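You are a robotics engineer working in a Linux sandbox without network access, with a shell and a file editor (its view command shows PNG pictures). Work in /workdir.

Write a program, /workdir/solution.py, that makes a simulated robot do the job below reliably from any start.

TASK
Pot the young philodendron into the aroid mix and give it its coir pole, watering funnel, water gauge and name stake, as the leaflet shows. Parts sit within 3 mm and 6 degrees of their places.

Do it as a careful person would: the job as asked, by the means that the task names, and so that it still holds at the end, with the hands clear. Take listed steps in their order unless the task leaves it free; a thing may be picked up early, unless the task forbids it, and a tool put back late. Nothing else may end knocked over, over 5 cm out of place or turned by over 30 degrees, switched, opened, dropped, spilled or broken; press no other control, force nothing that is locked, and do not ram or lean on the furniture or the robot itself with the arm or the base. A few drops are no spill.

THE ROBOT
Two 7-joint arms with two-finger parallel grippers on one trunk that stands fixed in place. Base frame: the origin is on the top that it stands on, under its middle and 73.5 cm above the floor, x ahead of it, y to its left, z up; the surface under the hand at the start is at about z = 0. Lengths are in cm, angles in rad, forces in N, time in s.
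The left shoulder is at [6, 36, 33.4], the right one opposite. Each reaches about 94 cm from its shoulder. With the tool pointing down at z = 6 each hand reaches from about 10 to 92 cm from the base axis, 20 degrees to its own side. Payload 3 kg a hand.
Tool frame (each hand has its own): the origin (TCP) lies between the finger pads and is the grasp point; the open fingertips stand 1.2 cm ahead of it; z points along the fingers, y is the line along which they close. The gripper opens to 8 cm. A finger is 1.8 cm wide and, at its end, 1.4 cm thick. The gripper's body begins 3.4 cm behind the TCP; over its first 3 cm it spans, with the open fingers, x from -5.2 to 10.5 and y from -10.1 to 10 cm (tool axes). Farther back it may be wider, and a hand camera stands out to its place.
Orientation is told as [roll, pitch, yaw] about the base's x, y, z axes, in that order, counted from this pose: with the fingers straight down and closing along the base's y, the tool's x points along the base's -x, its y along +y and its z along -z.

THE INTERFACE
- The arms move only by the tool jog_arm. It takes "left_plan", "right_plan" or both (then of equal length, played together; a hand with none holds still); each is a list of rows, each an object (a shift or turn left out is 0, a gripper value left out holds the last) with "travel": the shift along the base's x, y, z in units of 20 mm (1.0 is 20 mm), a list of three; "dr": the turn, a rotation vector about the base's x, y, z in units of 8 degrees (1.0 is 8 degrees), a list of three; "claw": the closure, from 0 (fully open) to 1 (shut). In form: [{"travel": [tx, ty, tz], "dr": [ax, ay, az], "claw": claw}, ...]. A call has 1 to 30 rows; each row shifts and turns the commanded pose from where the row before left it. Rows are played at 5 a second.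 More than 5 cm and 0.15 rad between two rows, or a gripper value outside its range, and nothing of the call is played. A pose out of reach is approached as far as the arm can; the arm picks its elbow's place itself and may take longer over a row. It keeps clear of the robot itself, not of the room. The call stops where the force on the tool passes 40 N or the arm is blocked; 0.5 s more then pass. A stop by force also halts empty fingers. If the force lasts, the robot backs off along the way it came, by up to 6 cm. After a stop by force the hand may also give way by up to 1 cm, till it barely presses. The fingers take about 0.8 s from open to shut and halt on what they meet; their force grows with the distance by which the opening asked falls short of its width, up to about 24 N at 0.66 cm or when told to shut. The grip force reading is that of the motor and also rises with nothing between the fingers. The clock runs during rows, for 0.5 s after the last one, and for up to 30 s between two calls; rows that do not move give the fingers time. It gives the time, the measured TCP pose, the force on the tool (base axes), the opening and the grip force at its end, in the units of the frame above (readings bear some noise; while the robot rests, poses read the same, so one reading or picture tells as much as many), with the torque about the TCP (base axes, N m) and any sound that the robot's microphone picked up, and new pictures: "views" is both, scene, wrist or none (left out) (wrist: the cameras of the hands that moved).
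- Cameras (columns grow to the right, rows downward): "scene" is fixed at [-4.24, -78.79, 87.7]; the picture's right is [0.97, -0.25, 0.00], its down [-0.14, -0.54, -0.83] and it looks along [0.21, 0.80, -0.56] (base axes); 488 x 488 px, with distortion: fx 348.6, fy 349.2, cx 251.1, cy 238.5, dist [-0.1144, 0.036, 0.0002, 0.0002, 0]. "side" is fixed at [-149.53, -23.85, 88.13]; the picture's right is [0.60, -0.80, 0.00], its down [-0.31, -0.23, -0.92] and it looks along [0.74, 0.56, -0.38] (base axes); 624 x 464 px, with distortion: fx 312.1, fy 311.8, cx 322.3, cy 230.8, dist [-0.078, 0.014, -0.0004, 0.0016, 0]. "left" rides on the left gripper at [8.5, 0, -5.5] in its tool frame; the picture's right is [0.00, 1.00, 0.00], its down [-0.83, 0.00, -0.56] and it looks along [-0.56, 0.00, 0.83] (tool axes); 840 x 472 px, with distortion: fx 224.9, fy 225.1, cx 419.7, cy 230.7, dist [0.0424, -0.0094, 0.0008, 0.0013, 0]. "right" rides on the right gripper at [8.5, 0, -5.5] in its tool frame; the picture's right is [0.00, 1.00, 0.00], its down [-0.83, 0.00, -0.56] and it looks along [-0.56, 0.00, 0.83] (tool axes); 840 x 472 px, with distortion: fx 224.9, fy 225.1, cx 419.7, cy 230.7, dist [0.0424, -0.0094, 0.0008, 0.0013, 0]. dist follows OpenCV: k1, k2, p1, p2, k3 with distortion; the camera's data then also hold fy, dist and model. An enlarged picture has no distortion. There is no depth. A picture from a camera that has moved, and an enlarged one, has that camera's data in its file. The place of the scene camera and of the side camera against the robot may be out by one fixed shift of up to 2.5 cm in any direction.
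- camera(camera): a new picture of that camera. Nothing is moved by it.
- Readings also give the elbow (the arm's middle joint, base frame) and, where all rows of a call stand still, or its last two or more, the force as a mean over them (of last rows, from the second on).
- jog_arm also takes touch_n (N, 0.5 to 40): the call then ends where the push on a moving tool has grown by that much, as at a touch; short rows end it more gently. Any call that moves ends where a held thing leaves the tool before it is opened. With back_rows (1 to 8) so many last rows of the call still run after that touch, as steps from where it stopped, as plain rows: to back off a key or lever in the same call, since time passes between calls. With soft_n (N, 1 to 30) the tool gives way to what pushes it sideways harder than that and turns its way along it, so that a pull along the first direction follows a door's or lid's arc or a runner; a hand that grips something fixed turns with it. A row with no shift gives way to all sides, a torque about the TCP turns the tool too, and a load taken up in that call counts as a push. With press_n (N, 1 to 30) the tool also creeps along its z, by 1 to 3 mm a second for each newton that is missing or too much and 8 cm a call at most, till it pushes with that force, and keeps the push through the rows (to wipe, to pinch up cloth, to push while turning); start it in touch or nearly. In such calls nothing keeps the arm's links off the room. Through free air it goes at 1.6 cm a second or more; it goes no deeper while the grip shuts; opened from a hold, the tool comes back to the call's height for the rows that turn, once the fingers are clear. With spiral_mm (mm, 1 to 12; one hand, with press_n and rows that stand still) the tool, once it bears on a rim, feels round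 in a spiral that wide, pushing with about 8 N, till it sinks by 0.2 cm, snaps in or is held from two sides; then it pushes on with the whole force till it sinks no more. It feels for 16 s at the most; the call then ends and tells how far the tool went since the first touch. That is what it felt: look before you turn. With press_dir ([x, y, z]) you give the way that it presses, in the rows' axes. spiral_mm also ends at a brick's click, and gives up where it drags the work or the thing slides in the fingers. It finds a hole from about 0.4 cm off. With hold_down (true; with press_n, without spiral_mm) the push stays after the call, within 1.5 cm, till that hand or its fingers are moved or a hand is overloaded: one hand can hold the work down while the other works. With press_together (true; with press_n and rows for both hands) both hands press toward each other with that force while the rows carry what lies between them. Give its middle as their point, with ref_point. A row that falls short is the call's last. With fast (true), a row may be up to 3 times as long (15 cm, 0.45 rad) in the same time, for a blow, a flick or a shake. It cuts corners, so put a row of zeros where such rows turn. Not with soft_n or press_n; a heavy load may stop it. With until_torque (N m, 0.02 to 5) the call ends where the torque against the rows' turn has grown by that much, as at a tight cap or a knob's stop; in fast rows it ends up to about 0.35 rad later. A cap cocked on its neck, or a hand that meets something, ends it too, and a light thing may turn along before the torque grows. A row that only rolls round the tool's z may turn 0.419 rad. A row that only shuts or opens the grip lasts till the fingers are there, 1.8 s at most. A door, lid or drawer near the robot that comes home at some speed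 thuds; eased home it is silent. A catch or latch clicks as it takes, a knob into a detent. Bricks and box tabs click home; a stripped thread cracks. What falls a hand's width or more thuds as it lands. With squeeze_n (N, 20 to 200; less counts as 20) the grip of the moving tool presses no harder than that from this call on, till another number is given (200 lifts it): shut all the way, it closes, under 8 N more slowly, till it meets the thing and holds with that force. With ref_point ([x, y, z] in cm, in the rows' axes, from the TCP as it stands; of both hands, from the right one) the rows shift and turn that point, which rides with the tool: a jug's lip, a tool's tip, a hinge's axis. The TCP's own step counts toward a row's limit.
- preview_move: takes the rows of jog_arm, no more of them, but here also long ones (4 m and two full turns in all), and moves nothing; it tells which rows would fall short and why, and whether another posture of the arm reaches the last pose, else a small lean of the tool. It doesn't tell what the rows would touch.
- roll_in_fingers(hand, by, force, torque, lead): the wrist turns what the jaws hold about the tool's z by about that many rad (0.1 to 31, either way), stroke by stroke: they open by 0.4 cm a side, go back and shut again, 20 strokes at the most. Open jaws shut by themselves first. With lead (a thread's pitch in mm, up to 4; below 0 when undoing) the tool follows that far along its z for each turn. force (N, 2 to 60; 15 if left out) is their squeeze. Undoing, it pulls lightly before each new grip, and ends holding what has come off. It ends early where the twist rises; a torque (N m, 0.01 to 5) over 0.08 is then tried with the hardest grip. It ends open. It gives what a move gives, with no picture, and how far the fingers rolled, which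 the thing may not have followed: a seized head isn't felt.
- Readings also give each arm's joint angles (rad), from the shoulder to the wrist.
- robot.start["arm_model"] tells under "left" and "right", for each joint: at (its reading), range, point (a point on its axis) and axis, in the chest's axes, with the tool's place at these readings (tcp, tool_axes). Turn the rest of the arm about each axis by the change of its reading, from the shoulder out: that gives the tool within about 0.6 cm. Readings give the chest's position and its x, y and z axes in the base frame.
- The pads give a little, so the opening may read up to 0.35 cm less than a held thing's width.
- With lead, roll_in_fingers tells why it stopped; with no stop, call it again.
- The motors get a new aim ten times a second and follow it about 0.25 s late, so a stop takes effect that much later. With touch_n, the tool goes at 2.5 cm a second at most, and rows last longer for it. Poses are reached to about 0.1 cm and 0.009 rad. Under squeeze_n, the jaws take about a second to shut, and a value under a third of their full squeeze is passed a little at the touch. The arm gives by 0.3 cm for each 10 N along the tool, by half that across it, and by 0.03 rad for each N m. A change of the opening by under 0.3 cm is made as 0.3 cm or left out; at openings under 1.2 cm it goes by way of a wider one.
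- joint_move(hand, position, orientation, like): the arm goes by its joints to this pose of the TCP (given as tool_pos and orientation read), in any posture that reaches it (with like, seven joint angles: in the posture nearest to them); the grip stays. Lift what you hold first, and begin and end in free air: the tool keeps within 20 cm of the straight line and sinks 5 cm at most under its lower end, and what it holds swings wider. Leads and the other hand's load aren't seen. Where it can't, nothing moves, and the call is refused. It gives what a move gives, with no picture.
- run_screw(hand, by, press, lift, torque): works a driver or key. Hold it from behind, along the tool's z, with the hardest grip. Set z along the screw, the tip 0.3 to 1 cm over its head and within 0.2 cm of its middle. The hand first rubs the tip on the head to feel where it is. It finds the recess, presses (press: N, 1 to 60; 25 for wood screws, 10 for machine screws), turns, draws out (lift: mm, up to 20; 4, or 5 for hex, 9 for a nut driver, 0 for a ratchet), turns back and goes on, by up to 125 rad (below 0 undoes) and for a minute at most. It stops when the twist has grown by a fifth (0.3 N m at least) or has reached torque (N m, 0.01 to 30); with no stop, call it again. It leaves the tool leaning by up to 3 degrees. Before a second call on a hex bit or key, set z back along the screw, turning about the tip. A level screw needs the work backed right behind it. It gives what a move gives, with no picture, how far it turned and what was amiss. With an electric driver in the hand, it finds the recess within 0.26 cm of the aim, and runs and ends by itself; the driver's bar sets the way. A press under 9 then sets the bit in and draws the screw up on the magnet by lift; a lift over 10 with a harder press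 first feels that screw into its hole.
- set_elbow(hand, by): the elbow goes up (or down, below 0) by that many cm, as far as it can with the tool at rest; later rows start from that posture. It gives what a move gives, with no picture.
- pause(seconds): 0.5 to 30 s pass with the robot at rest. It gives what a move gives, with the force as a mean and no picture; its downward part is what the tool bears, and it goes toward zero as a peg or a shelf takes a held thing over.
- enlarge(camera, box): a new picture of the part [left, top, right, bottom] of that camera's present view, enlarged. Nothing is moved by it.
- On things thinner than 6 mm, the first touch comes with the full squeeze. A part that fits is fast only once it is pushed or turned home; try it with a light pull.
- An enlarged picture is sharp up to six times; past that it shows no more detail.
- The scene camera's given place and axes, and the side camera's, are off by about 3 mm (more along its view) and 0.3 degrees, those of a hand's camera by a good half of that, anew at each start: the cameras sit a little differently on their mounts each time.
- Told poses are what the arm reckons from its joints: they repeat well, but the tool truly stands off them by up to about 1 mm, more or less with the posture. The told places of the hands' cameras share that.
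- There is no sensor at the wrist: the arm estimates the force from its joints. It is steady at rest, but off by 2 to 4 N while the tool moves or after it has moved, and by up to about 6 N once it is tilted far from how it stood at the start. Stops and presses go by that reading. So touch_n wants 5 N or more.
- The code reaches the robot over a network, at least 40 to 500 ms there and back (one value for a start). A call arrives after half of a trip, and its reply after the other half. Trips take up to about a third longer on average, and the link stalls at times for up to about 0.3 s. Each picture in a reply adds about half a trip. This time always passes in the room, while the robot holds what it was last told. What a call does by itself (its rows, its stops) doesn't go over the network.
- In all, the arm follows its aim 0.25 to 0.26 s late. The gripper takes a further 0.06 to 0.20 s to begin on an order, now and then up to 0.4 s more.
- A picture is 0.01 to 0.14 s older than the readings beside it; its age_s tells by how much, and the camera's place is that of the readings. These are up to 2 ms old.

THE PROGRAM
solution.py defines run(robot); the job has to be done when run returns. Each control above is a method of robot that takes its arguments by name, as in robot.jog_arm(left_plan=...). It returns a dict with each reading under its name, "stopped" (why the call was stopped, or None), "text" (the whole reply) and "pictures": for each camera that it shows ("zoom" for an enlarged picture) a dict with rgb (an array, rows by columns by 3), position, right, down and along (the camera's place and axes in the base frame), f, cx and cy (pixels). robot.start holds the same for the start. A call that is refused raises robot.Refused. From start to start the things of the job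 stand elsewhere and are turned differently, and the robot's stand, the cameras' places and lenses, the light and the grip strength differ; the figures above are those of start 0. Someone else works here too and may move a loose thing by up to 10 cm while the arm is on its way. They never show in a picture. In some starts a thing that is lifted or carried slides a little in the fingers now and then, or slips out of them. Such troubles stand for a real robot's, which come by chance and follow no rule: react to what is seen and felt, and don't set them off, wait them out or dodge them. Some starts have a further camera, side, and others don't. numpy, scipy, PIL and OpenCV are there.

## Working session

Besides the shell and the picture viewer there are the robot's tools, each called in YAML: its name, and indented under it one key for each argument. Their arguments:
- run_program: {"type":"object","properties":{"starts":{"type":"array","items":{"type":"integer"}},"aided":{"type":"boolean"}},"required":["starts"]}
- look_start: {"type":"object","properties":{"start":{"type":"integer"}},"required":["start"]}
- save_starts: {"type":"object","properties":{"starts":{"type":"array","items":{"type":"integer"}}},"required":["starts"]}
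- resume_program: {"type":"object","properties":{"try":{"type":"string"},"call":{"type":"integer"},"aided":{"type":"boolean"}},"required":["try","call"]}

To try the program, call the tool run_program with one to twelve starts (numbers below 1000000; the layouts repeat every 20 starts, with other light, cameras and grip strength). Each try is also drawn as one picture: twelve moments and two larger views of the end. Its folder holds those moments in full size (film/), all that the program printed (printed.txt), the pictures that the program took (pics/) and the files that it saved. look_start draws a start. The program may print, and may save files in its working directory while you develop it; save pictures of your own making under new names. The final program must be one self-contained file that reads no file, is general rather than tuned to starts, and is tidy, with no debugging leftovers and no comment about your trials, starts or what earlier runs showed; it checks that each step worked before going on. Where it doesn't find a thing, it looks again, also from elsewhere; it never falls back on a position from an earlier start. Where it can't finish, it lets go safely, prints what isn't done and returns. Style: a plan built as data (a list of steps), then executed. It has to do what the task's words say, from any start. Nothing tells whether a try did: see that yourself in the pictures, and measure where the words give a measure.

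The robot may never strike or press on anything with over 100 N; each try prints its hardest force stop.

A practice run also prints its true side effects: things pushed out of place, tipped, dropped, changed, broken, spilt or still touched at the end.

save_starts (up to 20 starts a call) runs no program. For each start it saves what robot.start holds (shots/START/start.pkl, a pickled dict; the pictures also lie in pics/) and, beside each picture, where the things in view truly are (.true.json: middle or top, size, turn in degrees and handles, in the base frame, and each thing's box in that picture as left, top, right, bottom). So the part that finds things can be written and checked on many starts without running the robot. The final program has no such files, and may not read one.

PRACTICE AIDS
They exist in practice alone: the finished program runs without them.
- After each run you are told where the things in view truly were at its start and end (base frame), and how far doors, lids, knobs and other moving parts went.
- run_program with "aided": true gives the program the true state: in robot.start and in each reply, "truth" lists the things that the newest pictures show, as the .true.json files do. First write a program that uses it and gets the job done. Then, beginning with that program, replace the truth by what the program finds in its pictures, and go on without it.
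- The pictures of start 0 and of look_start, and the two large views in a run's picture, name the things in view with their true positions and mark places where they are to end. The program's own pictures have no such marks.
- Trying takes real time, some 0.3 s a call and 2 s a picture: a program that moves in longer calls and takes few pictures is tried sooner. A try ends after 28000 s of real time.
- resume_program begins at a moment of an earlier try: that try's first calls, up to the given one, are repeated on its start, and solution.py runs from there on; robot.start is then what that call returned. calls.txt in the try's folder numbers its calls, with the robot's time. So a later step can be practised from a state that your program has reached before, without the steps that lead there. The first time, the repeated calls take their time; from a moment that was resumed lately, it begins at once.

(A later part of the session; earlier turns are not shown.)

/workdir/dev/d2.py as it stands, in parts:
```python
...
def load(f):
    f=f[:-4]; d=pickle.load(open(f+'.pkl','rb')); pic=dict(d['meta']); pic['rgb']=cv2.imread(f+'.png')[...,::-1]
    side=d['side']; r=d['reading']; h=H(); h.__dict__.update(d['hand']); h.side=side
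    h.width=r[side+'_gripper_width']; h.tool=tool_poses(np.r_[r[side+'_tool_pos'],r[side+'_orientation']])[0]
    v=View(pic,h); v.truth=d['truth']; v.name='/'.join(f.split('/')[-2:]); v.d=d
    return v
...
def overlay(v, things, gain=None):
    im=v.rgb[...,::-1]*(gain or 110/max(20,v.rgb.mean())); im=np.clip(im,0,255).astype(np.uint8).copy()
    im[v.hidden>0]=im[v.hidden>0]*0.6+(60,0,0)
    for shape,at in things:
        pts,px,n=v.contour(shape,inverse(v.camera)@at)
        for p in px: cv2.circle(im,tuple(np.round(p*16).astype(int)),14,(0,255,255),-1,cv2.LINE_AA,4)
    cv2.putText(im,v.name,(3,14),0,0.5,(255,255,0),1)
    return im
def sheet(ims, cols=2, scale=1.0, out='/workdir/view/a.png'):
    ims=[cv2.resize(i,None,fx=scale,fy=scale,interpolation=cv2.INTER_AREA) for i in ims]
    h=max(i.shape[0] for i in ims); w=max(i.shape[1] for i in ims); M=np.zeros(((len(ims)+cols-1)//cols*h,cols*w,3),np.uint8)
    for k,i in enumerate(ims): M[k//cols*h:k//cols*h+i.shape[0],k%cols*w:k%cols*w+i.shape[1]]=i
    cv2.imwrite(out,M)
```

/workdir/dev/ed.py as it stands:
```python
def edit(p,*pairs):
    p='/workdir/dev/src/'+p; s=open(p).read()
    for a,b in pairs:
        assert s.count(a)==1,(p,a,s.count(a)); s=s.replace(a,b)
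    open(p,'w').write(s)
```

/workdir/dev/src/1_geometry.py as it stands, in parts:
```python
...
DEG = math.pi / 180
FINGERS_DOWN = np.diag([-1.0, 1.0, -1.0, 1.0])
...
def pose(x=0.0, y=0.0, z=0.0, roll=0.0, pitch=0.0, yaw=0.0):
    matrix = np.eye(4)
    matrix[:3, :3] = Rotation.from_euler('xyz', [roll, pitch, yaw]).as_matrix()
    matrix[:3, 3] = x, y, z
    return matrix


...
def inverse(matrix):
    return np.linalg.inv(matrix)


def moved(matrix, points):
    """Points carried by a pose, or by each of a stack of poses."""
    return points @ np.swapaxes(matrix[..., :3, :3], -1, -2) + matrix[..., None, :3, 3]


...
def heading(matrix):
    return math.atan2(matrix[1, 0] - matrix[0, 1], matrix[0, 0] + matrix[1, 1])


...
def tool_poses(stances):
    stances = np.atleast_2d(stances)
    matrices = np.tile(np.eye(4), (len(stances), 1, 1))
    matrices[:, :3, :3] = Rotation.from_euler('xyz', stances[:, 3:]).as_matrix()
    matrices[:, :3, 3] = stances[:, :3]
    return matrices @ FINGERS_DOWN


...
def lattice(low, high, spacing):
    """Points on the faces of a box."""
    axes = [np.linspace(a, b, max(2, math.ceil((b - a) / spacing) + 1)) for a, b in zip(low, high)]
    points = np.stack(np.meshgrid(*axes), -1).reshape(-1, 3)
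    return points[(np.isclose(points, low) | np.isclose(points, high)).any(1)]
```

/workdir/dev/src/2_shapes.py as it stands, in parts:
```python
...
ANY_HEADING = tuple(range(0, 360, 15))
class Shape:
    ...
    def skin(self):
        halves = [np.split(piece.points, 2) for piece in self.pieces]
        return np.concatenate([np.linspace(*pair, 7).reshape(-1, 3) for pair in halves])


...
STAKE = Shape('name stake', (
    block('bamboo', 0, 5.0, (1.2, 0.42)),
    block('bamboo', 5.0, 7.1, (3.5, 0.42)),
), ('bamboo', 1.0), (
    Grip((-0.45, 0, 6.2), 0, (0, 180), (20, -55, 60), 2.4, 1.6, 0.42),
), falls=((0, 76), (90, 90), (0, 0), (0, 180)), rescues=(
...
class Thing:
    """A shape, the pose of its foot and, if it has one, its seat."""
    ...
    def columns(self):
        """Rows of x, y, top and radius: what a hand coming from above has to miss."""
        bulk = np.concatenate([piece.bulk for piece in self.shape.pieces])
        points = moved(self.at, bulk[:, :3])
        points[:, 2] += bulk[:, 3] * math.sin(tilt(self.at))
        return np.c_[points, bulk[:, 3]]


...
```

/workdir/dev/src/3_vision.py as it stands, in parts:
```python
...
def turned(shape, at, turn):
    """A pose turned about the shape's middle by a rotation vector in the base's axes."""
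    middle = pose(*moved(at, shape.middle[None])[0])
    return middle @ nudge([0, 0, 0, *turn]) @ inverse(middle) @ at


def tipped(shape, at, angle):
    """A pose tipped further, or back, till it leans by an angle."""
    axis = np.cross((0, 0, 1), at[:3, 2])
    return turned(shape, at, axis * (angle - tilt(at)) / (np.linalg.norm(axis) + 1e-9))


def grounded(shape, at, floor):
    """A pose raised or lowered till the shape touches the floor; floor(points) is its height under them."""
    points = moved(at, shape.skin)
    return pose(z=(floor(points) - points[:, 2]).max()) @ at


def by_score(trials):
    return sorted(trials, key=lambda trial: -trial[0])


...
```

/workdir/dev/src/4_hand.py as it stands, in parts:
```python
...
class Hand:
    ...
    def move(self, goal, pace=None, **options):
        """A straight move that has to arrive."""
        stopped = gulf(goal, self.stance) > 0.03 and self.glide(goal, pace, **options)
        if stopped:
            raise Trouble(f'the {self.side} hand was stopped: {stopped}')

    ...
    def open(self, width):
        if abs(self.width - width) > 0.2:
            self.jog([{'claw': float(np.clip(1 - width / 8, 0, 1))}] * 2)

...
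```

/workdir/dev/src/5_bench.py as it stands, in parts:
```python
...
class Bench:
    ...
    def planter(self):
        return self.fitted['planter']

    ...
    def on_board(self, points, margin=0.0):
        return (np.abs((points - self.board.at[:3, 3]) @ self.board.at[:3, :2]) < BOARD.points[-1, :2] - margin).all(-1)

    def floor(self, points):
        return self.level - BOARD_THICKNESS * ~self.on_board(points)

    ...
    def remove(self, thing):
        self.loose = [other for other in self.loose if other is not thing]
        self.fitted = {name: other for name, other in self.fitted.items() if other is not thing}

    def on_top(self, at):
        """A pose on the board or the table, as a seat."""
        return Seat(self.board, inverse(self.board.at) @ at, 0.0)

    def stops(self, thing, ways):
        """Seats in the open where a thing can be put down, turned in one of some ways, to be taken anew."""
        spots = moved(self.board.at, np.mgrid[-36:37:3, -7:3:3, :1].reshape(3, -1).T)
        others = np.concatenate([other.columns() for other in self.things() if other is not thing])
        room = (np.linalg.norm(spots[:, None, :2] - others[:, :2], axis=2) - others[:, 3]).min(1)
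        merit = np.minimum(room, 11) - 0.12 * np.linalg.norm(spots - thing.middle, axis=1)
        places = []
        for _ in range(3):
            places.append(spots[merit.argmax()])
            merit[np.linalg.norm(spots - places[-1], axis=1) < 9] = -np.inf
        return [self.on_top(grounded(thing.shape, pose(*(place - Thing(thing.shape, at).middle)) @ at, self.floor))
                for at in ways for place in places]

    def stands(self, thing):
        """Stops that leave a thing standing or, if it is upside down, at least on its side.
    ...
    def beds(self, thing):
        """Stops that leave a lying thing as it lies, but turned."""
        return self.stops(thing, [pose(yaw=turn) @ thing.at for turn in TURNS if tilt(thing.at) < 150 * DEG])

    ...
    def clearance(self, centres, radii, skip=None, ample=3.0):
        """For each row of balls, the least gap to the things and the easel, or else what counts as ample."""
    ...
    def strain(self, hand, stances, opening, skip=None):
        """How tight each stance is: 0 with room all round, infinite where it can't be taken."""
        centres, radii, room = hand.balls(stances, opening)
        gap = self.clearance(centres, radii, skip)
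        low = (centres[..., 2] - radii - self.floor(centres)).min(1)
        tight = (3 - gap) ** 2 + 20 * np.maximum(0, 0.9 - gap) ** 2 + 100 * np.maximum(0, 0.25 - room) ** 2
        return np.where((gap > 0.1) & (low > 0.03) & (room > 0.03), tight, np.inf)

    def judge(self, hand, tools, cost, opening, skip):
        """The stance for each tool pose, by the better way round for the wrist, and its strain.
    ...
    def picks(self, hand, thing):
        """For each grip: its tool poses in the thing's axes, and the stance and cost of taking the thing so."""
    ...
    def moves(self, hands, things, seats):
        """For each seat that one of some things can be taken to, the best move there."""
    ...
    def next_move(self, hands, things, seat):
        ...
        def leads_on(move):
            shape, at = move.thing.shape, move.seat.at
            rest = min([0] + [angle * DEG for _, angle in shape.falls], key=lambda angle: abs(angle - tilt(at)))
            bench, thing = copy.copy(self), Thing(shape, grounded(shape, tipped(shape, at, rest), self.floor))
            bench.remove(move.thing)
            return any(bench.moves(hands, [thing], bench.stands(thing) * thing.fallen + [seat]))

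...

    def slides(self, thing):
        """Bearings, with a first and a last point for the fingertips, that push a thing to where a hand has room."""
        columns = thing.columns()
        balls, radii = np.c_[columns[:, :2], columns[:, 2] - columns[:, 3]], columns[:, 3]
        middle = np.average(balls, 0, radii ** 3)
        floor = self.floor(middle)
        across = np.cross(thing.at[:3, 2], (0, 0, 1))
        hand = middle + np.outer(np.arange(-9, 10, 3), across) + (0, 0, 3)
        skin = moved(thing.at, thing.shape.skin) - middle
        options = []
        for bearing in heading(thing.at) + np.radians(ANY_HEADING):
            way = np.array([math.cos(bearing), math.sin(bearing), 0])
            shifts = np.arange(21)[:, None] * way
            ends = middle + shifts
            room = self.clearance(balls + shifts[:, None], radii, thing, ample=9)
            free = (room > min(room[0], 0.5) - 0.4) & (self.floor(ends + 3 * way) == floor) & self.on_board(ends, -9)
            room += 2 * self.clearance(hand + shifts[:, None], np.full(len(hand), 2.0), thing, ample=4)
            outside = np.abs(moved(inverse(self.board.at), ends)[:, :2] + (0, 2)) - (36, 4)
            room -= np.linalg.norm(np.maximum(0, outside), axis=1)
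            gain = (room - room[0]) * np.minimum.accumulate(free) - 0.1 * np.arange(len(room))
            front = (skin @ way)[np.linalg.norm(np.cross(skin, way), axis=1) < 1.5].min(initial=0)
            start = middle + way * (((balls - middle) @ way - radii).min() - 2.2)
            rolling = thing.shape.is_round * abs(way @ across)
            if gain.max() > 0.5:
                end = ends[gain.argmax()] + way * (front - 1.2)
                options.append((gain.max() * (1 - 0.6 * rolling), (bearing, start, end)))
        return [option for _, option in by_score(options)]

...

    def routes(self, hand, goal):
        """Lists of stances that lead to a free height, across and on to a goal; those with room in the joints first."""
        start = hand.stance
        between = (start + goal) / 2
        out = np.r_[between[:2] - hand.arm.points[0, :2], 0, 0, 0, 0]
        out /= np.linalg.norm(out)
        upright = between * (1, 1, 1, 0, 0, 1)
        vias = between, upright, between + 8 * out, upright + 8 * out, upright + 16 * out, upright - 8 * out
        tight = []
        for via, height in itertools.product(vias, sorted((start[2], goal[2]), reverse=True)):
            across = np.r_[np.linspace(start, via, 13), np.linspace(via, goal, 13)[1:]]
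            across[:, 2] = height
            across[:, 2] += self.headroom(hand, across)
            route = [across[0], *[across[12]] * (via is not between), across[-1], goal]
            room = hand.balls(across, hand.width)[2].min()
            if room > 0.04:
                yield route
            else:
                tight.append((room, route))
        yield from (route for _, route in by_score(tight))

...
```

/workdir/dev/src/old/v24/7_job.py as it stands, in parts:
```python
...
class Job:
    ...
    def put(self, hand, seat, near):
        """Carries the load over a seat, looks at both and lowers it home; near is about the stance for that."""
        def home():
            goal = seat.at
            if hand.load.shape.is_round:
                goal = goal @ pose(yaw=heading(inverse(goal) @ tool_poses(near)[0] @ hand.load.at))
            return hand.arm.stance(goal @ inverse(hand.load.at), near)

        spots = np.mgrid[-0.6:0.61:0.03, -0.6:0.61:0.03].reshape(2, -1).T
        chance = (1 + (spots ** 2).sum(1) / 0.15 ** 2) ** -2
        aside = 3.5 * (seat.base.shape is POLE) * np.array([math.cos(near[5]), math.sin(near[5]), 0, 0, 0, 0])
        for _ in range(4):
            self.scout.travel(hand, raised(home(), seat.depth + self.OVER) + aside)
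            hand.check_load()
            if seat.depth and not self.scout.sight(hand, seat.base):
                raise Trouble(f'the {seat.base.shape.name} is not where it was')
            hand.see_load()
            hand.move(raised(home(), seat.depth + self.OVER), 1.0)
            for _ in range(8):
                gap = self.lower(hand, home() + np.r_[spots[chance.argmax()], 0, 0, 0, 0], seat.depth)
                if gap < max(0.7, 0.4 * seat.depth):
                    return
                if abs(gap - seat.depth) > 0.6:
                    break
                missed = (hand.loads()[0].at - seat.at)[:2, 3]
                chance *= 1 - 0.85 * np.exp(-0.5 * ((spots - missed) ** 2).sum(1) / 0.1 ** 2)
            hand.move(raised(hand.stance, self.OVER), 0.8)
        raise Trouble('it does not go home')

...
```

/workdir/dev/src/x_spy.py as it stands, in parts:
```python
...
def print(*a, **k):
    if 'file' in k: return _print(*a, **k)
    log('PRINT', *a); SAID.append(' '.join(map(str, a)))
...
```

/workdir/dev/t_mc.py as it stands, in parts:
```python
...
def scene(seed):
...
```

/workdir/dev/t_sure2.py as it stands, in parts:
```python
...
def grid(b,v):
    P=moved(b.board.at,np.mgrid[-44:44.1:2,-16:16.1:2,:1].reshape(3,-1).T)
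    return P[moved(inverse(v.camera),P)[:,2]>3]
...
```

```bash
cd /workdir; ls runs | tail -8; echo ---9; grep "PRINT\|GRASP\|SHOVE\|limit at" runs/040_start9/log.txt | cut -c1-170 | head -32; echo ---17; grep "PRINT\|GRASP\|SHOVE\|limit at" runs/040_start17/log.txt | cut -c1-170 | head -40
```

```text
039_start2
039_start9
040_start14
040_start17
040_start19
040_start4
040_start7
040_start9
---9
[18 p3] GRASP 0s left philodendron tilt 0 at [37.01 20.09  8.45] grip 0 [38. 20. 15.] [ -0.  10. -61.] -> planter0 [25.  3. 20.] [  -0.   10. -168.]
[26 p4] PRINT philodendron: it is no longer where it was
[33 p5] GRASP 0s left philodendron tilt 0 at [28.99 18.85  8.46] grip 0 [30. 19. 15.] [ -0.  20. -76.] -> planter0 [25.  3. 20.] [  -0.   20. -168.]
[77 p13] GRASP 1s left gauge tilt 0 at [34.19 31.87  4.64] grip 0 [34. 32.  7.] [-0. 20. 15.] -> planter0 [32. -1. 13.] [ 0. 20.  0.]
[100 p17] PRINT DEV dropped water gauge [32.91 16.02 22.06]
[101 p17] PRINT water gauge: it is not in the fingers
[109 p18] GRASP 1s left gauge tilt 0 at [33.2  21.19  4.64] grip 0 [33. 21.  7.] [ 0. 20. 30.] -> planter0 [32. -1. 13.] [ 0. 20.  0.]
[132 p22] PRINT DEV dropped water gauge [32.56 11.28 22.05]
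[133 p22] PRINT water gauge: it is not in the fingers
[141 p23] GRASP 7s None
[141 p23] SHOVE 2s gauge [33.2 13.5  1.9] ('right', array([37.36,  9.65,  3.09]), array([ 0., 40., 49.]), array([27.82, 18.05,  3.09]))
[161 p24] GRASP 6s None
[161 p24] SHOVE 0s gauge [26.05 17.33  1.9 ] ('right', array([31.48, 13.31,  3.09]), array([-0., 40., 54.]), array([27.64, 16.15,  3.09]))
[180 p25] GRASP 6s None
[180 p25] SHOVE 1s gauge [23.31 19.34  1.9 ] ('left', array([17.31, 21.59,  3.09]), array([ 0., 40.,  9.]), array([19.58, 20.72,  3.09]))
[195 p26] GRASP 6s None
[195 p26] SHOVE 1s gauge [23.25 19.34  1.9 ] ('left', array([17.26, 21.6 ,  3.09]), array([ 0., 40.,  9.]), array([19.53, 20.72,  3.09]))
[210 p27] GRASP 6s None
[210 p27] SHOVE 1s gauge [23.27 19.35  1.9 ] ('left', array([17.27, 21.6 ,  3.09]), array([-0., 40.,  9.]), array([19.55, 20.73,  3.09]))
[224 p28] GRASP 6s None
[224 p28] SHOVE 1s gauge [23.28 19.33  1.9 ] ('left', array([17.29, 21.6 ,  3.09]), array([ 0., 40.,  9.]), array([19.56, 20.72,  3.09]))
[239 p29] GRASP 6s None
[239 p29] SHOVE 1s gauge [23.29 19.39  1.9 ] ('left', array([17.28, 19.98,  2.49]), array([   0.,   60., -156.]), array([19.56, 19.72,  2.49]))
[267 p29] PRINT water gauge: the left hand finds no way there
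[273 p30] GRASP 6s None
[273 p30] SHOVE 1s gauge [23.34 19.42  1.9 ] ('left', array([17.36, 21.72,  3.09]), array([-0., 40.,  8.]), array([19.63, 20.83,  3.09]))
[288 p31] GRASP 6s None
[288 p31] SHOVE 1s gauge [23.41 19.4   1.9 ] ('left', array([17.44, 21.73,  3.09]), array([ 0., 40.,  8.]), array([19.7 , 20.83,  3.09]))
[303 p32] GRASP 6s None
[303 p32] SHOVE 2s gauge [23.4  19.33  1.9 ] ('left', array([17.45, 21.71,  3.09]), array([ 0., 40.,  8.]), array([19.7 , 20.79,  3.09]))
[318 p33] GRASP 6s None
[318 p33] SHOVE 2s gauge [23.45 19.36  1.9 ] ('left', array([17.5 , 21.74,  3.09]), array([-0., 40.,  8.]), array([19.75, 20.82,  3.09]))
---17
[17 p3] GRASP 0s left philodendron tilt 0 at [34.68 17.96  8.45] grip 0 [35. 18. 15.] [  0.  10. -62.] -> planter0 [30. -2. 20.] [  -0.   10. -169.]
[62 p11] GRASP 1s left gauge tilt 0 at [34.8  28.53  4.64] grip 0 [35. 29.  7.] [ 0. 20.  0.] -> planter0 [36. -6. 13.] [-0. 20. -0.]
[84 p15] PRINT water gauge: it is not in the fingers
[92 p16] GRASP 13s right gauge tilt 93 at [34.38 20.7   1.9 ] grip 1 [34. 19.  2.] [-0. 12. 82.] -> board93 [ 29. -18.   2.] [-0. 12. 82.]
[124 p21] PRINT DEV dropped water gauge [34.21 18.73 29.99]
[125 p21] PRINT water gauge: it is not in the fingers
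[142 p23] GRASP 13s right gauge tilt 93 at [34.57 20.74  1.9 ] grip 1 [34. 19.  2.] [ 0. 12. 81.] -> board93 [ 29. -18.   2.] [ 0. 12. 81.]
[181 p28] GRASP 3s left gauge tilt 93 at [ 29.04 -16.41   1.9 ] grip 1 [ 29. -18.   2.] [  -0.  -23. -279.] -> planter0 [36. -7. 12.] [  0.  70. -90.]
[226 p35] GRASP 0s left stake tilt 0 at [43.   28.69  4.84] grip 0 [43. 29.  7.] [-0. 60. 90.] -> planter0 [36.  4. 13.] [-0. 60. 90.]
[248 p39] PRINT name stake: it is not in the fingers
[257 p40] GRASP 1s None
[257 p40] SHOVE 4s stake [35.17 10.66  1.1 ] None
[257 p40] SHOVE 0s stake [51.82 24.83  2.26] ('right', array([55.41, 27.12,  3.42]), array([  0.,   0., -39.]), array([40.1 , 21.16,  3.42]))
[278 p41] GRASP 1s None
[278 p41] SHOVE 4s stake [35.17 10.65  1.1 ] None
[278 p41] SHOVE 0s stake [51.84 32.26  2.27] ('left', array([55.5 , 28.79,  2.49]), array([-0., 40., 55.]), array([40.98, 38.91,  2.49]))
[293 p42] GRASP 2s None
[293 p42] SHOVE 4s stake [35.11 10.64  1.1 ] None
[293 p42] SHOVE 0s stake [51.32 26.11  3.08] ('left', array([54.11, 21.13,  4.03]), array([ 0., 40., 88.]), array([46.68, 35.18,  4.03]))
[308 p43] GRASP 2s None
[308 p43] SHOVE 4s stake [35.11 10.6   1.1 ] None
[308 p43] SHOVE 0s stake [51.76 26.06  2.28] ('left', array([55.36, 21.77,  3.42]), array([ 0., 20., 96.]), array([44.54, 36.9 ,  3.42]))
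[323 p44] GRASP 1s None
[323 p44] SHOVE 4s stake [35.16 10.61  1.1 ] None
[323 p44] SHOVE 0s stake [51.83 27.43  2.26] ('left', array([54.89, 22.63,  3.42]), array([-0., 60., 69.]), array([43.4 , 36.88,  3.42]))
[338 p45] GRASP 1s None
[338 p45] SHOVE 4s stake [35.14 10.62  1.1 ] None
[338 p45] SHOVE 0s stake [51.81 28.18  2.27] ('left', array([54.86, 23.36,  3.42]), array([-0., 60., 69.]), array([44.07, 36.9 ,  3.42]))
[353 p46] GRASP 1s None
[353 p46] SHOVE 4s stake [35.17 10.63  1.1 ] None
[353 p46] PRINT name stake: no hand can take it there
[358 p47] GRASP 1s None
[358 p47] SHOVE 5s stake [35.02 10.58  1.1 ] None
[358 p47] PRINT name stake: no hand can take it there
[363 p48] GRASP 2s None
[363 p48] SHOVE 4s stake [35.13 10.67  1.1 ] None
[363 p48] SHOVE 2s stake [51.72 23.67  2.27] ('left', array([55.31, 23.25,  3.43]), array([ 0., 40., 97.]), array([47.54, 22.34,  3.43]))
[378 p49] GRASP 2s None
[378 p49] SHOVE 4s stake [35.07 10.62  1.1 ] None
[378 p49] SHOVE 1s stake [51.64 23.63  2.29] ('right', array([54.77, 22.38,  3.44]), array([  0.,  20., 113.]), array([38.33, 24.4 ,  3.44]))
```

```bash
cd /workdir && sed -n '/\[226 p35\] GRASP/,/\[278 p41\] GRASP/p' runs/040_start17/log.txt | grep -v "confirm \(phil\|pole\|funnel\|drill\|stake hold\|leaflet\|water\)" | cut -c1-190 | head -50; cat > /tmp/v.py <<'E'
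exec(open('/workdir/dev/d2.py').read())
ims=[]
for run,n in (('040_start17',40),('040_start9',26)):
    v=load(sorted(glob.glob(f'/workdir/runs/{run}/d{n:03d}_*.pkl'))[0])
    ims.append(overlay(v,[]))
sheet(ims,cols=1)
E
python /tmp/v.py
```

```text
[226 p35] GRASP 0s left stake tilt 0 at [43.   28.69  4.84] grip 0 [43. 29.  7.] [-0. 60. 90.] -> planter0 [36.  4. 13.] [-0. 60. 90.]
[228 p35] jog l 21 [43.   34.27 37.95] [ 0.1 60.1 90.1] w 8.0 F [-0.5, -1.4, 2.4] 
[229 p35] jog l 11 [43.03 34.34 10.48] [ 0.1 60.2 90. ] w 8.0 F [0.2, -1.6, 3.0] 
[230 p35] jog l 2 [42.99 34.36 10.45] [ 0.1 60.2 90. ] w 2.4 F [0.3, -1.8, 2.3] 
[234 p36] SIGHT holder True [42.85 28.36  0.86]  
[234 p36]     confirm name stake 0.07 [42.71 28.35  1.26] tilt 1
[234 p36]     confirm name stake 0.50 [42.78 28.39  1.26] tilt 3
[234 p36]     confirm name stake 0.04 [42.73 28.34  1.26] tilt 2
[235 p36] jog l 6 [42.88 31.46  8.99] [ 0.1 60.2 90. ] w 2.4 F [0.6, -0.9, 3.1] 
[237 p37] SIGHT holder True [42.86 28.35  0.85]  
[237 p37]     confirm name stake 0.10 [42.86 28.38  1.25] tilt 1
[237 p37]     confirm name stake 0.51 [42.78 28.38  1.25] tilt 3
[237 p37]     confirm name stake 0.09 [42.78 28.37  1.25] tilt 1
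[238 p37] jog l 6 [42.87 28.75  7.48] [ 0.1 59.7 89.6] w 2.4 F [1.1, -1.3, 3.0] 
[240 p38] SIGHT holder True [42.87 28.34  0.83]  
[240 p38]     confirm name stake 0.45 [42.8  28.38  1.23] tilt 3
[240 p38]     confirm name stake 0.45 [42.8  28.38  1.23] tilt 3
[240 p38]     confirm name stake 0.14 [42.8  28.37  1.23] tilt 2
[241 p38] jog l 1 [42.84 28.8   7.44] [ 0.2 60.2 90.1] w 2.4 F [-1.1, -0.8, 2.3] 
[242 p38] jog l 4 [42.89 28.79  7.47] [ 0.1 60.  89.9] w 0.43 F [-0.3, -1.4, 3.1] 
[243 p38] jog l 6 [42.85 28.85 10.95] [ 0.1 60.  89.9] w 0.42 F [0.3, -2.9, 2.4] 
[245 p39]     held fit 0.70 foot [0. 0. 0.] swing 0.0 before err [-0.05 -0.09  0.49] tilt 0.2/0 yaw -90.5/-90.0
[245 p39] HELD slid 0.00 err [-0.05 -0.09  0.49] tilt 0.2/0 yaw -90.5/-90.0
[247 p39] jog l 7 [42.84 28.84 20.34] [ 0.1 60.  89.9] w 0.42 F [-0.3, -2.2, 2.1] 
[248 p39] jog l 14 [38.51 12.45 20.48] [ 0.2 60.4 90. ] w 0.0 F [0.7, -0.9, 2.4] stopped in row 9 (left hand): the held thing left the tool; the commanded p
[248 p39]    >> heard: thud
[248 p39] PRINT name stake: it is not in the fingers
[249 p39] jog l 2 [38.51 12.45 20.47] [ 0.2 60.4 90. ] w 1.6 F [0.7, -0.7, 2.5] 
[249 p39]    >> heard: thud
[250 p39] jog l 9 [38.5  17.61 23.43] [ 0.2 60.4 90. ] w 1.6 F [0.0, -2.0, 2.3] 
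[252 p39] jog l 7 [38.53 17.59 38.08] [ 0.2 60.3 90.1] w 1.6 F [-0.2, -0.1, 2.4] 
[253 p39] jog l 21 [29.04 14.68 38.02] [-0.1 34.3 -0.1] w 1.6 F [1.0, -0.1, 0.7] 
[254 p39] jog l 1 [28.92 14.67 38.03] [-0.1 34.1 -0.1] w 1.6 F [-0.5, 0.1, -0.2] 
[255 p39] jog l 2 [28.93 14.66 38.03] [ 0.4 34.1  0.2] w 8.0 F [0.2, 0.0, -0.5] 
[257 p40]     confirm name stake 0.02 [42.97 28.66  1.29] tilt 1
[257 p40]     confirm name stake 0.00 [42.99 28.68  1.29] tilt 3
[257 p40]     confirm name stake 0.04 [43.01 28.67  1.29] tilt 3
[257 p40]     confirm name stake 0.74 [31.63 10.58  1.1 ] tilt 90
[257 p40]     confirm name stake 0.38 [36.5  10.74  7.99] tilt 180
[257 p40]     confirm name stake 0.38 [36.5  10.74  7.99] tilt 180
[257 p40]     confirm name stake 0.31 [36.49 11.55  0.89] tilt 0
[257 p40]     confirm name stake 0.29 [52.29 30.31  1.51] tilt 78
[257 p40]     confirm name stake 0.30 [52.24 21.39  1.5 ] tilt 78
[257 p40]     confirm name stake 0.09 [51.68 30.23  2.88] tilt 106
[257 p40]     confirm name stake 0.07 [52.73 21.82  0.76] tilt 85
[257 p40]     confirm name stake 0.07 [52.37  2.31  1.15] tilt 93
[257 p40]     confirm name stake 0.07 [51.9  -1.06  1.51] tilt 72
[257 p40]     confirm name stake 0.06 [52.04 -6.95  1.19] tilt 93
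[257 p40]     confirm name stake 0.09 [51.98 -8.08  1.49] tilt 76
[257 p40]     confirm name stake 0.04 [51.76  1.36  1.43] tilt 95
```

View /workdir/view/a.png

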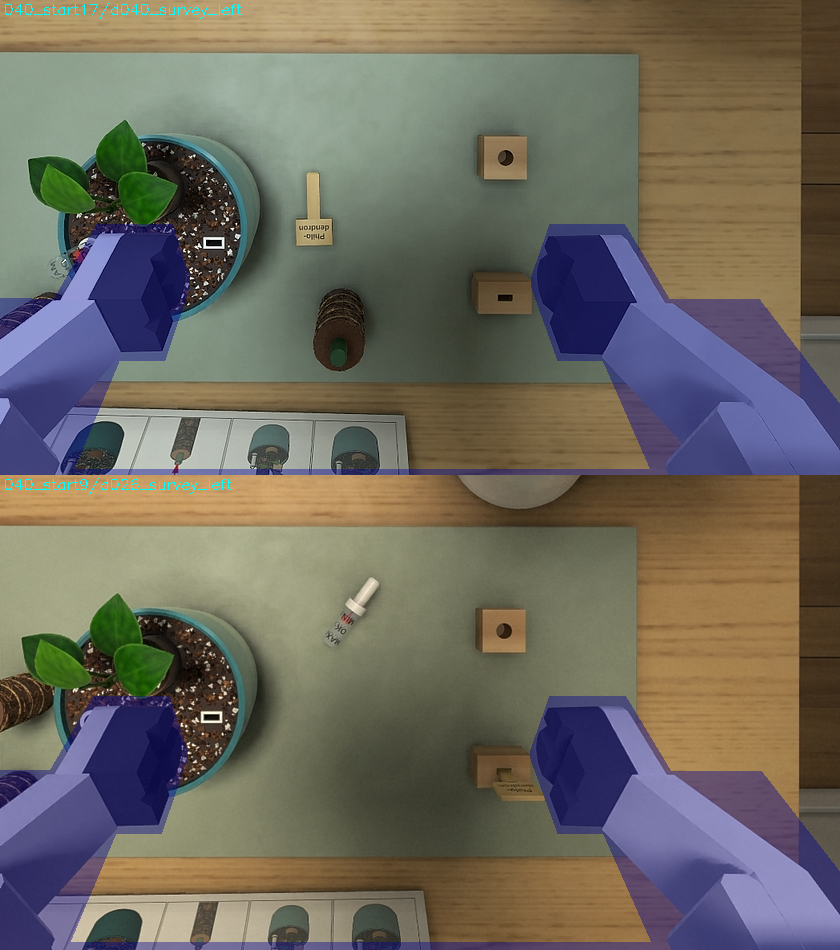

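```bash
cd /workdir && cat dev/t_mc.py; nproc; cat dev/t_one.py
```

```text
import os
os.environ['OMP_NUM_THREADS']=os.environ['OPENBLAS_NUM_THREADS']='1'
exec(open('/workdir/dev/fake.py').read())
def scene(seed):
    rng=np.random.default_rng(seed)
    job=None
    while job is None or len(job.bench.loose)<9: s=int(rng.integers(20)); job=make(s)
    b=job.bench; k=int(rng.choice(eval(os.environ.get('KS','[0,0,1,2,5,5,5,6,6]'))))
    for step in PLAN[:k+1]:
        seat=Seat(b.fitted[step.base],step.offset,step.depth)
        th=min((t for t in b.loose if t.shape is step.shape),key=lambda t:apart(t.at,seat.at)); b.remove(th)
        if step is not PLAN[k]: b.fitted[step.part]=Thing(step.shape,seat.at,seat)
    S=th.shape
    def gap(t):
        c=t.columns(); return b.clearance(np.c_[c[:,:2],c[:,2]-c[:,3]][None],c[:,3],None)[0]
    while True:
        side,ang=S.falls[rng.integers(len(S.falls))] if rng.random()<.8 else (0,0)
        if S is STAKE: side,ang=90,90
        at=pose(pitch=ang*DEG,yaw=rng.uniform(0,7))@pose(yaw=-side*DEG)
        p=th.middle+(seat.at[:3,3]-th.middle)*max(0,rng.uniform(-1,1))+rng.normal(0,6,3)
        at=pose(*(p-Thing(S,at).middle))@at
        t=Thing(S,grounded(S,at,b.floor(p)))
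        if gap(t)<0 or not b.on_board(p,-12) or len(set(b.on_board(t.points[::5])))>1 and not b.on_board(p,.5): continue
        if S is POLE and ang and rng.random()<.6:
            d=np.cross(at[:3,2],(0,0,1))*rng.choice([-1,1])*.2
            for _ in range(rng.integers(60)):
                q=Thing(S,grounded(S,pose(*d)@t.at,b.floor(t.middle+d)))
                if gap(q)<0 or not b.on_board(q.middle,-12): break
                t=q
        g=gap(t); b.loose.append(t); return s,k,job,t,seat,g
if __name__=='__main__':
  for seed in map(int,sys.argv[1:]):
    s,k,job,t,seat,g=scene(seed); b=job.bench; t0=time.time()
    out=f'{seed} s{s} {PLAN[k].part[:10]} tilt{tilt(t.at)/DEG:.0f} at{t.middle[:2]-b.planter.at[:2,3]} ax{math.atan2(t.at[1,2],t.at[0,2])/DEG:.0f} gap{g:.1f}:'
    for n in range(7):
        m=b.next_move(job.scout.hands,[t],seat)
        if m and m.seat is seat: out+=' FIT'; break
        if m:
            out+=' stop%.0f(%.0f>%.0f)'%(tilt(m.seat.at)/DEG,m.grasp.pick[4]/DEG,m.grasp.place[4]/DEG); b.remove(t)
            at=m.seat.at if not t.shape.is_round else tool_poses(m.grasp.place)[0]@inverse(m.grasp.hold)
            tl=tilt(at)/DEG; ax=np.cross(at[:3,2],(0,0,1)); ax/=np.linalg.norm(ax)+1e-9
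            if abs(tl-t.shape.rocks)<1 or abs(tl-112)<1: at=grounded(t.shape,turned(t.shape,at,ax*DEG*(t.shape.rocks if tl<40 else 34)),b.level)
            t=Thing(t.shape,at,m.seat); b.loose.append(t); continue
        p=not t.is_sunk and b.shove(job.scout.hands,t)
        if not p: out+=' NONE'; break
        d=(p[2]-p[1])[:3]; u=d/np.linalg.norm(d)
        sk=moved(t.at,t.shape.skin())-p[2][:3]; far=1.2-(sk@u)[np.abs(np.cross(sk,u)[:,2])<1.5].min()
        t.at=pose(*u*far)@t.at; out+=' shove%s'%(u[:2]*far)
    else: out+=' LOOP'
    print(out,'%.0fs'%(time.time()-t0),flush=True)
2
exec(open('/workdir/dev/d2.py').read())
sc=Scout.__new__(Scout)
for run,n,shape in [('038_start19',81,POLE),('038_start19',83,POLE),('038_start19',85,POLE),('038_start19',87,POLE)]+[('038_start9',k,STAKE) for k in (34,36,38,39,41,43,45)]:
    v=load(glob.glob(f'/workdir/runs/{run}/d{n:03d}_*.pkl')[0]); sc.bench=bench_of(v); t0=time.time()
    v=v.cover([Thing(PLANTER_TOP,sc.bench.planter.at),*sc.bench.fitted.values(),*[t for t in sc.bench.loose if t.shape is not shape]])
    out=[]
    for spot in v.spots(*shape.mark,sc.bench.level)[:8]:
        p=v.ray(spot,3); e,t=err(v,shape,pose(*p))
        if np.linalg.norm(e[:2])<5:
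            s,at=sc.identify(v,shape,spot,True); out.append('%.2f tilt %.0f err %s'%(s,tilt(at)/DEG,err(v,shape,at)[0]))
    print(v.name,out,'%.0fs'%(time.time()-t0))
```

```bash
cd /workdir && head -5 dev/fake.py && mkdir -p dev/src/old/v39 && cp dev/src/[1-7]_*.py dev/src/old/v39/ && python - <<'E'
s=open('dev/t_mc.py').read()
s=s.replace("grounded(S,at,b.floor(p))","grounded(S,at,lambda _:b.floor(p))").replace("b.floor(t.middle+d)))","lambda _:b.floor(t.middle+d)))").replace(",b.level)",",b.floor)").replace("shape.skin()","shape.skin")
old=s[s.index("        sk=moved(t.at"):s.index("    else: out+=' LOOP'")]
new='''        tips=moved(tool_poses(p[2])[0],lattice((-.9,-1.4,-1),(.9,1.4,1.2),.3)); sk=moved(t.at,t.shape.skin)
        sk=np.r_[sk,(sk+np.roll(sk,1,0))/2]; tips=tips[tips[:,2]<sk[:,2].max()]; far=0
        if len(tips):
            dd=tips[:,None]-sk[None]; near=(np.abs(np.cross(dd,u)[...,2])<.5)&(dd[...,2]<.1)&(dd[...,2]>-.5)
            far=max(0,(dd@u)[near].max(initial=0))
        rng=np.random.default_rng(seed*10+n); k2=min(1,far/6)
        for _ in range(20):
            at=pose(*u*far+np.r_[rng.normal(0,.8*k2,2),0])@turned(t.shape,t.at,(0,0,rng.normal(0,.3*k2))); c=Thing(t.shape,at).columns()
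            if b.clearance(np.c_[c[:,:2],c[:,2]-c[:,3]][None],c[:,3],t)[0]>0: break
        t.at=grounded(t.shape,at,b.floor); out+=' shove%s'%(u[:2]*far).round(0)
'''
s=s.replace(old,new).replace("range(7)","range(8)")
open('dev/t_mc.py','w').write(s)
E
grep -n "src" dev/fake.py; export KS='[1,1,2,2,2,4,5,6]'; (timeout 1500 python dev/t_mc.py $(seq 1000 2 1099) > /tmp/mc_a0.txt 2>&1 &) ; (timeout 1500 python dev/t_mc.py $(seq 1001 2 1099) > /tmp/mc_a1.txt 2>&1 &); sleep 560; cat /tmp/mc_a?.txt | wc -l
```

```text
import pickle, json, time, sys, glob, os, numpy as np
for f in sorted(glob.glob('/workdir/dev/src/[1-9]_*.py')): exec(compile(open(f).read(),f,'exec'))
np.set_printoptions(precision=1, suppress=True, linewidth=160)
NAMES = {'planter': ('planter', (0, 0, 5.5)), 'philodendron': ('philodendron', (-0.33, -1.83, 7.6)),
         'water gauge': ('gauge', (0, 0, 3.9)), 'name stake': ('stake', (0, 0, 3.55)),
2:for f in sorted(glob.glob('/workdir/dev/src/[1-9]_*.py')): exec(compile(open(f).read(),f,'exec'))
100
```

```bash
cd /workdir && cat > dev/mcsum.sh <<'E'
#!/bin/bash
for k in "water" "name" "second\|third" "funnel"; do echo "$k: $(cat $@ | grep "$k" | grep -c FIT)/$(cat $@ | grep -c "$k")  shoves $(cat $@ | grep "$k" | grep -o shove | wc -l)"; done
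cat $@ | grep -v FIT | sort -k3 | cut -c1-150
E
chmod +x dev/mcsum.sh; dev/mcsum.sh /tmp/mc_a?.txt
```

```text
water: 25/26  shoves 12
name: 32/39  shoves 41
second\|third: 18/21  shoves 6
funnel: 14/14  shoves 0
1041 s18 name stake tilt90 at[ 5.7 35.8] ax178 gap2.3: shove[-3.  1.] shove[2. 4.] shove[-0.  0.] NONE 9s
1098 s10 name stake tilt90 at[ 8.9 11.5] ax-146 gap2.9: shove[-2.  6.] shove[-1.  1.] shove[-0.  0.] shove[-0.  0.] shove[-0.  0.] shove[-0.  0.] shov
1076 s9 name stake tilt90 at[-1.5 21. ] ax-155 gap3.0: shove[ 0. -0.] shove[ 0. -0.] shove[ 0. -0.] shove[ 0. -0.] shove[ 0. -0.] shove[ 0. -0.] shove
1052 s12 name stake tilt90 at[0.7 9. ] ax14 gap0.3: NONE 7s
1015 s11 name stake tilt90 at[12.1 26.5] ax-120 gap1.2: shove[-9. -9.] shove[-3.  1.] NONE 5s
1002 s12 name stake tilt90 at[14.9 35.9] ax156 gap3.0: shove[-8.  3.] shove[-15.   2.] NONE 5s
1001 s18 name stake tilt90 at[20.7 29. ] ax72 gap3.0: shove[-0.  0.] shove[-0.  0.] shove[-0.  0.] shove[-0.  0.] shove[-0.  0.] shove[-0.  0.] shove[
1077 s18 third pole tilt90 at[ -6.5 -29.7] ax-87 gap3.0: shove[-1. -5.] shove[ 2. -3.] NONE 25s
1055 s9 third pole tilt90 at[ 8.6 -9.3] ax-126 gap2.8: shove[-3. -0.] NONE 26s
1028 s11 third pole tilt90 at[-17.6 -23. ] ax-89 gap3.0: shove[ 1. -2.] NONE 18s
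1010 s13 water gaug tilt93 at[  4.8 -12.3] ax8 gap1.5: NONE 11s
```

```bash
cd /workdir && python - <<'E'
s=open('dev/src/5_bench.py').read()
a=s.index("    def slides(self, thing):"); b=s.index("    def routes(self, hand, goal):")
new='''    def slides(self, hands, thing):
        """Bearings, with a first and a last point for the fingertips, that push a thing to where it can be taken."""
        def ease(shift):
            there = Thing(thing.shape, pose(*shift) @ thing.at)
            return max(0, 12 - min(cost.min() for hand in hands for *_, cost in rest.picks(hand, there)) / 6)

        rest, columns = self.without(thing), thing.columns()
        balls, radii = np.c_[columns[:, :2], columns[:, 2] - columns[:, 3]], columns[:, 3]
        middle = np.average(balls, 0, radii ** 3)
        floor = self.floor(middle)
        across = np.cross(thing.at[:3, 2], (0, 0, 1))
        body = middle + np.outer(np.arange(-9, 10, 3), across) + (0, 0, 3)
        skin = moved(thing.at, thing.shape.skin) - middle
        lengths, options = np.arange(21), []
        for bearing in heading(thing.at) + np.radians(ANY_HEADING):
            way = np.array([math.cos(bearing), math.sin(bearing), 0])
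            shifts = lengths[:, None] * way
            ends = middle + shifts
            room = rest.clearance(balls + shifts[:, None], radii, ample=9)
            free = (room > min(room[0], 0.5) - 0.4) & (self.floor(ends + 3 * way) == floor) & self.on_board(ends, -9)
            room += 2 * rest.clearance(body + shifts[:, None], np.full(len(body), 2.0), ample=4)
            outside = np.abs(moved(inverse(self.board.at), ends)[:, :2] + (0, 2)) - (36, 4)
            room -= np.linalg.norm(np.maximum(0, outside), axis=1)
            gain = np.where(np.minimum.accumulate(free) & (lengths > 2), room - room[0] - 0.1 * lengths, -np.inf)
            length = gain.argmax()
            merit = length and gain[length] + ease(shifts[length])
            if merit > 0.5:
                merit *= 1 - 0.6 * thing.shape.is_round * abs(way @ across)
                front = (skin @ way)[np.linalg.norm(np.cross(skin, way), axis=1) < 1.5].min(initial=0)
                options += [(merit, (bearing, middle + way * start, ends[length] + way * (front - 1)))
                            for start in (((balls - middle) @ way - radii).min() - 2.4, front - 1.8)]
        return [option for _, option in by_score(options)]

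    def shove(self, hands, thing):
        """The hand, with its first and last stance, whose shut fingertips best push a thing into the open, or None."""
        for bearing, start, end in self.slides(hands, thing):
            line = np.linspace(start, end, 4)
            line[:, 2] = max(self.floor(line + aside).max() for aside in lattice((-2, -2, 0), (2, 2, 0), 9)) + 0.15
            lifts = (0, 0.6 * (start[2] - self.floor(thing.middle)))
            pitches, turns = np.radians(range(-60, 61, 15)), np.radians(range(0, 360, 30))
            ways = np.array(list(itertools.product(lifts, pitches, turns)))
            tips = np.array([pose(*line[0] + (0, 0, lift + 0.9 * abs(math.sin(pitch))), 0, pitch, bearing + turn)
                             for lift, pitch, turn in ways])
            awkward = 2 * ways[:, 0] + np.abs(ways[:, 1]) + 3 * np.abs(np.sin(2 * ways[:, 2]))
            best, least = None, np.inf
            for hand in hands:
                stances, cost = self.judge(hand, tips @ FINGERS_DOWN @ pose(z=-1.2), awkward, 0, None)
                for step in line[1:] - line[0]:
                    live = np.isfinite(cost)
                    cost[live] += self.strain(hand, stances[live] + (*step, 0, 0, 0), 0, thing) / 3
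                i = (cost + awkward).argmin()
                if cost[i] + awkward[i] < least:
                    best, least = (hand, stances[i], stances[i] + (*end - start, 0, 0, 0)), cost[i] + awkward[i]
            if best:
                return best
        return None

'''
s=s[:a]+new+s[b:]
open('dev/src/5_bench.py','w').write(s)
exec(open('dev/ed.py').read())
edit('5_bench.py',
("""    def on_top(self, at):
""","""    def without(self, thing):
        bench = copy.copy(self)
        bench.remove(thing)
        return bench

    def on_top(self, at):
"""),
("""            bench, thing = copy.copy(self), Thing(shape, grounded(shape, tipped(shape, at, rest), self.floor))
            bench.remove(move.thing)
""","""            bench, thing = self.without(move.thing), Thing(shape, grounded(shape, tipped(shape, at, rest), self.floor))
"""))
E
awk 'length>120' dev/src/[1-7]_*.py; export KS='[1,1,2,2,2,4,5,6]'
S=$(cat /tmp/mc_a?.txt | grep "shove\|NONE" | cut -d' ' -f1 | sort); echo $S | wc -w; echo $S > /tmp/hard.txt
(timeout 1500 python dev/t_mc.py $(echo $S | tr ' ' '\n' | awk 'NR%2') > /tmp/mc_b0.txt 2>&1 &) ; timeout 560 python dev/t_mc.py $(echo $S | tr ' ' '\n' | awk 'NR%2==0') > /tmp/mc_b1.txt 2>&1; sleep 10; cat /tmp/mc_b?.txt | wc -l; dev/mcsum.sh /tmp/mc_b?.txt
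```

```text
31
25
water: 8/9  shoves 8
name: 11/14  shoves 35
second\|third: 2/2  shoves 4
funnel: 0/0  shoves 0
1041 s18 name stake tilt90 at[ 5.7 35.8] ax178 gap2.3: shove[-1.  5.] shove[-0. -2.] shove[ 0. -2.] shove[1. 3.] shove[-1. -1.] shove[-1.  3.] shove[-
1052 s12 name stake tilt90 at[0.7 9. ] ax14 gap0.3: shove[-13.   4.] shove[-2.  4.] shove[1. 3.] shove[-1. -3.] shove[0. 0.] shove[0. 0.] shove[0. 0.]
1002 s12 name stake tilt90 at[14.9 35.9] ax156 gap3.0: shove[-8.  4.] shove[-0. -2.] shove[-1. -1.] shove[1. 3.] shove[-1. -1.] shove[-1. -1.] shove[1
1010 s13 water gaug tilt93 at[  4.8 -12.3] ax8 gap1.5: NONE 68s
```

```bash
cd /workdir && sleep 120; cat /tmp/mc_b?.txt | wc -l; cat /tmp/mc_b?.txt | grep -c FIT; cat /tmp/mc_b?.txt | awk '{print $NF}' | tr '\n' ' '; cat > /tmp/t.py <<'E'
import os; os.environ['KS']='[1,1,2,2,2,4,5,6]'
__name__='x'
exec(open('/workdir/dev/t_mc.py').read())
for seed,shift in ((1041,(0,3,0)),(1002,(-8,4,0)),(1052,(-15,8,0))):
    s,k,job,t,seat,g=scene(seed); b=job.bench; t.at=pose(*shift)@t.at
    print(seed,'planter',b.planter.at[:2,3],'stake',t.middle,'ax',math.atan2(t.at[1,2],t.at[0,2])/DEG,[(o.shape.name,o.middle[:2]) for o in b.loose if o is not t and o.middle[1]>0])
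    for h in job.scout.hands:
        for grip,poses,st,cost in b.picks(h,t):
            if np.isfinite(cost).any():
                i=np.unravel_index(cost.argmin(),cost.shape); print(' ',h.side,grip.width,'min',round(cost.min(),1),'pitches',[(int(grip.pitches[1]+5*p),int(grip.headings[q])) for p,q in np.argwhere(np.isfinite(cost))], st[i][3:]/DEG)
E
python /tmp/t.py
```

```text
26
22
5s 45s 68s 6s 11s 61s 73s 45s 65s 5s 39s 4s 9s 3s 73s 114s 5s 51s 78s 93s 5s 95s 89s 5s 77s 8s 1041 planter [30.   3.5] stake [35.7 42.3  1.1] ax 177.7916460617144 [('stake holder', array([38. , 33.5])), ('drilled block', array([25. , 33.5]))]
  left 3.6 min 14.7 pitches [(-105, 90), (105, 270)] [-0.  15.  -2.2]
1002 planter [30.   3.5] stake [36.9 43.4  1.1] ax 156.21370183413615 [('stake holder', array([38. , 33.5])), ('drilled block', array([25. , 33.5]))]
  left 3.6 min 13.3 pitches [(-105, 90), (105, 270)] [ -0.   15.  -23.8]
1052 planter [30.   3.5] stake [15.7 20.5  1.1] ax 14.336786042810953 [('stake holder', array([38. , 33.5])), ('drilled block', array([25. , 33.5]))]
  left 3.6 min 21.9 pitches [(-50, 90), (-45, 90), (-40, 90)] [ 0.  50.  14.3]
```

```bash
cd /workdir && cat /tmp/mc_b?.txt | grep -v FIT | cut -c1-100; cat > /tmp/t.py <<'E'
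import os; os.environ['KS']='[1,1,2,2,2,4,5,6]'
__name__='x'
exec(open('/workdir/dev/t_mc.py').read())
s,k,job,t,seat,g=scene(1041); b=job.bench; t.at=pose(0,3,0)@t.at; H=job.scout.hands
print('stops',[Thing(STAKE,x.at).middle[:2] for x in b.beds(t)[:3]], 'reachable', [(Thing(STAKE,m.seat.at).middle[:2], round(math.atan2(m.seat.at[1,2],m.seat.at[0,2])/DEG)) for m in b.moves(H,[t],b.beds(t))])
r=b.without(t)
for y in (44,24,18,-14,-20):
  row=[]
  for x in (26,32,38,43):
    c=''
    for turn in range(0,360,45):
        at=pose(yaw=turn*DEG-math.atan2(t.at[1,2],t.at[0,2]))@t.at; q=Thing(STAKE,at); q=Thing(STAKE,pose(x-q.middle[0],y-q.middle[1])@at)
        m=next(r.moves(H,[q],r.stands(q)+[seat]),None)
        c+='.' if not m else 'S' if m.seat is seat else 'h'
    row.append(c)
  print(y,row)
E
python /tmp/t.py
```

```text
1002 s12 name stake tilt90 at[14.9 35.9] ax156 gap3.0: shove[-8.  4.] shove[-0. -2.] shove[-1. -1.] 
1010 s13 water gaug tilt93 at[  4.8 -12.3] ax8 gap1.5: NONE 68s
1041 s18 name stake tilt90 at[ 5.7 35.8] ax178 gap2.3: shove[-1.  5.] shove[-0. -2.] shove[ 0. -2.] 
1052 s12 name stake tilt90 at[0.7 9. ] ax14 gap0.3: shove[-13.   4.] shove[-2.  4.] shove[1. 3.] sho
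stops [array([30.2, 21.5]), array([30.2, 39.5]), array([ 24.2, -29.5])] reachable [(array([30.2, 21.5]), 178), (array([30.2, 21.5]), 133)]
44 ['hhh....h', 'hhhh..hh', 'hhhhhh.h', 'hhhhhhhh']
24 ['hh.....h', 'h.h....h', 'hh.hhhhh', 'h.h.hh..']
18 ['.h......', '.hh.....', 'hhhh....', '...h....']
-14 ['....h...', '........', '........', '........']
-20 ['........', '........', '.......h', '......h.']
```

```bash
cd /workdir && pkill -f t_mc.py; python - <<'E'
exec(open('dev/ed.py').read())
edit('5_bench.py',
("""        spots = moved(self.board.at, np.mgrid[-36:37:3, -7:3:3, :1].reshape(3, -1).T)
""","""        grid = np.mgrid[-36:37:3, -7:9:3, :1].reshape(3, -1).T
        spots = moved(self.board.at, grid)
"""),
("np.linalg.norm(spots - thing.middle, axis=1)\n        places = []\n        for _ in range(3):",
 "np.linalg.norm(spots - thing.middle, axis=1) - 3 * (grid[:, 1] > 2)\n        places = []\n        for _ in range(5):"))
E
awk 'length>120' dev/src/[1-7]_*.py; export KS='[1,1,2,2,2,4,5,6]'; S=$(cat /tmp/hard.txt)
timeout 3000 python dev/t_mc.py $(echo $S | tr ' ' '\n' | awk 'NR%2') > /tmp/mc_b0.txt 2>&1 & timeout 3000 python dev/t_mc.py $(echo $S | tr ' ' '\n' | awk 'NR%2==0') > /tmp/mc_b1.txt 2>&1; wait; cat /tmp/mc_b?.txt | wc -l; dev/mcsum.sh /tmp/mc_b?.txt
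```

```text
Still running in the background as job /tmp/bash_jobs.1000/a203ffaa85e1 (pid 14089).
```

```bash
cat /tmp/bash_jobs.1000/a203ffaa85e1/stdout /tmp/bash_jobs.1000/a203ffaa85e1/stderr
```

```text
31
water: 9/10  shoves 7
name: 16/17  shoves 21
second\|third: 4/4  shoves 6
funnel: 0/0  shoves 0
1052 s12 name stake tilt90 at[0.7 9. ] ax14 gap0.3: shove[-13.   4.] shove[-2.  4.] shove[1. 3.] shove[-1. -3.] shove[0. 0.] shove[0. 0.] shove[0. 0.]
1010 s13 water gaug tilt93 at[  4.8 -12.3] ax8 gap1.5: NONE 68s
```

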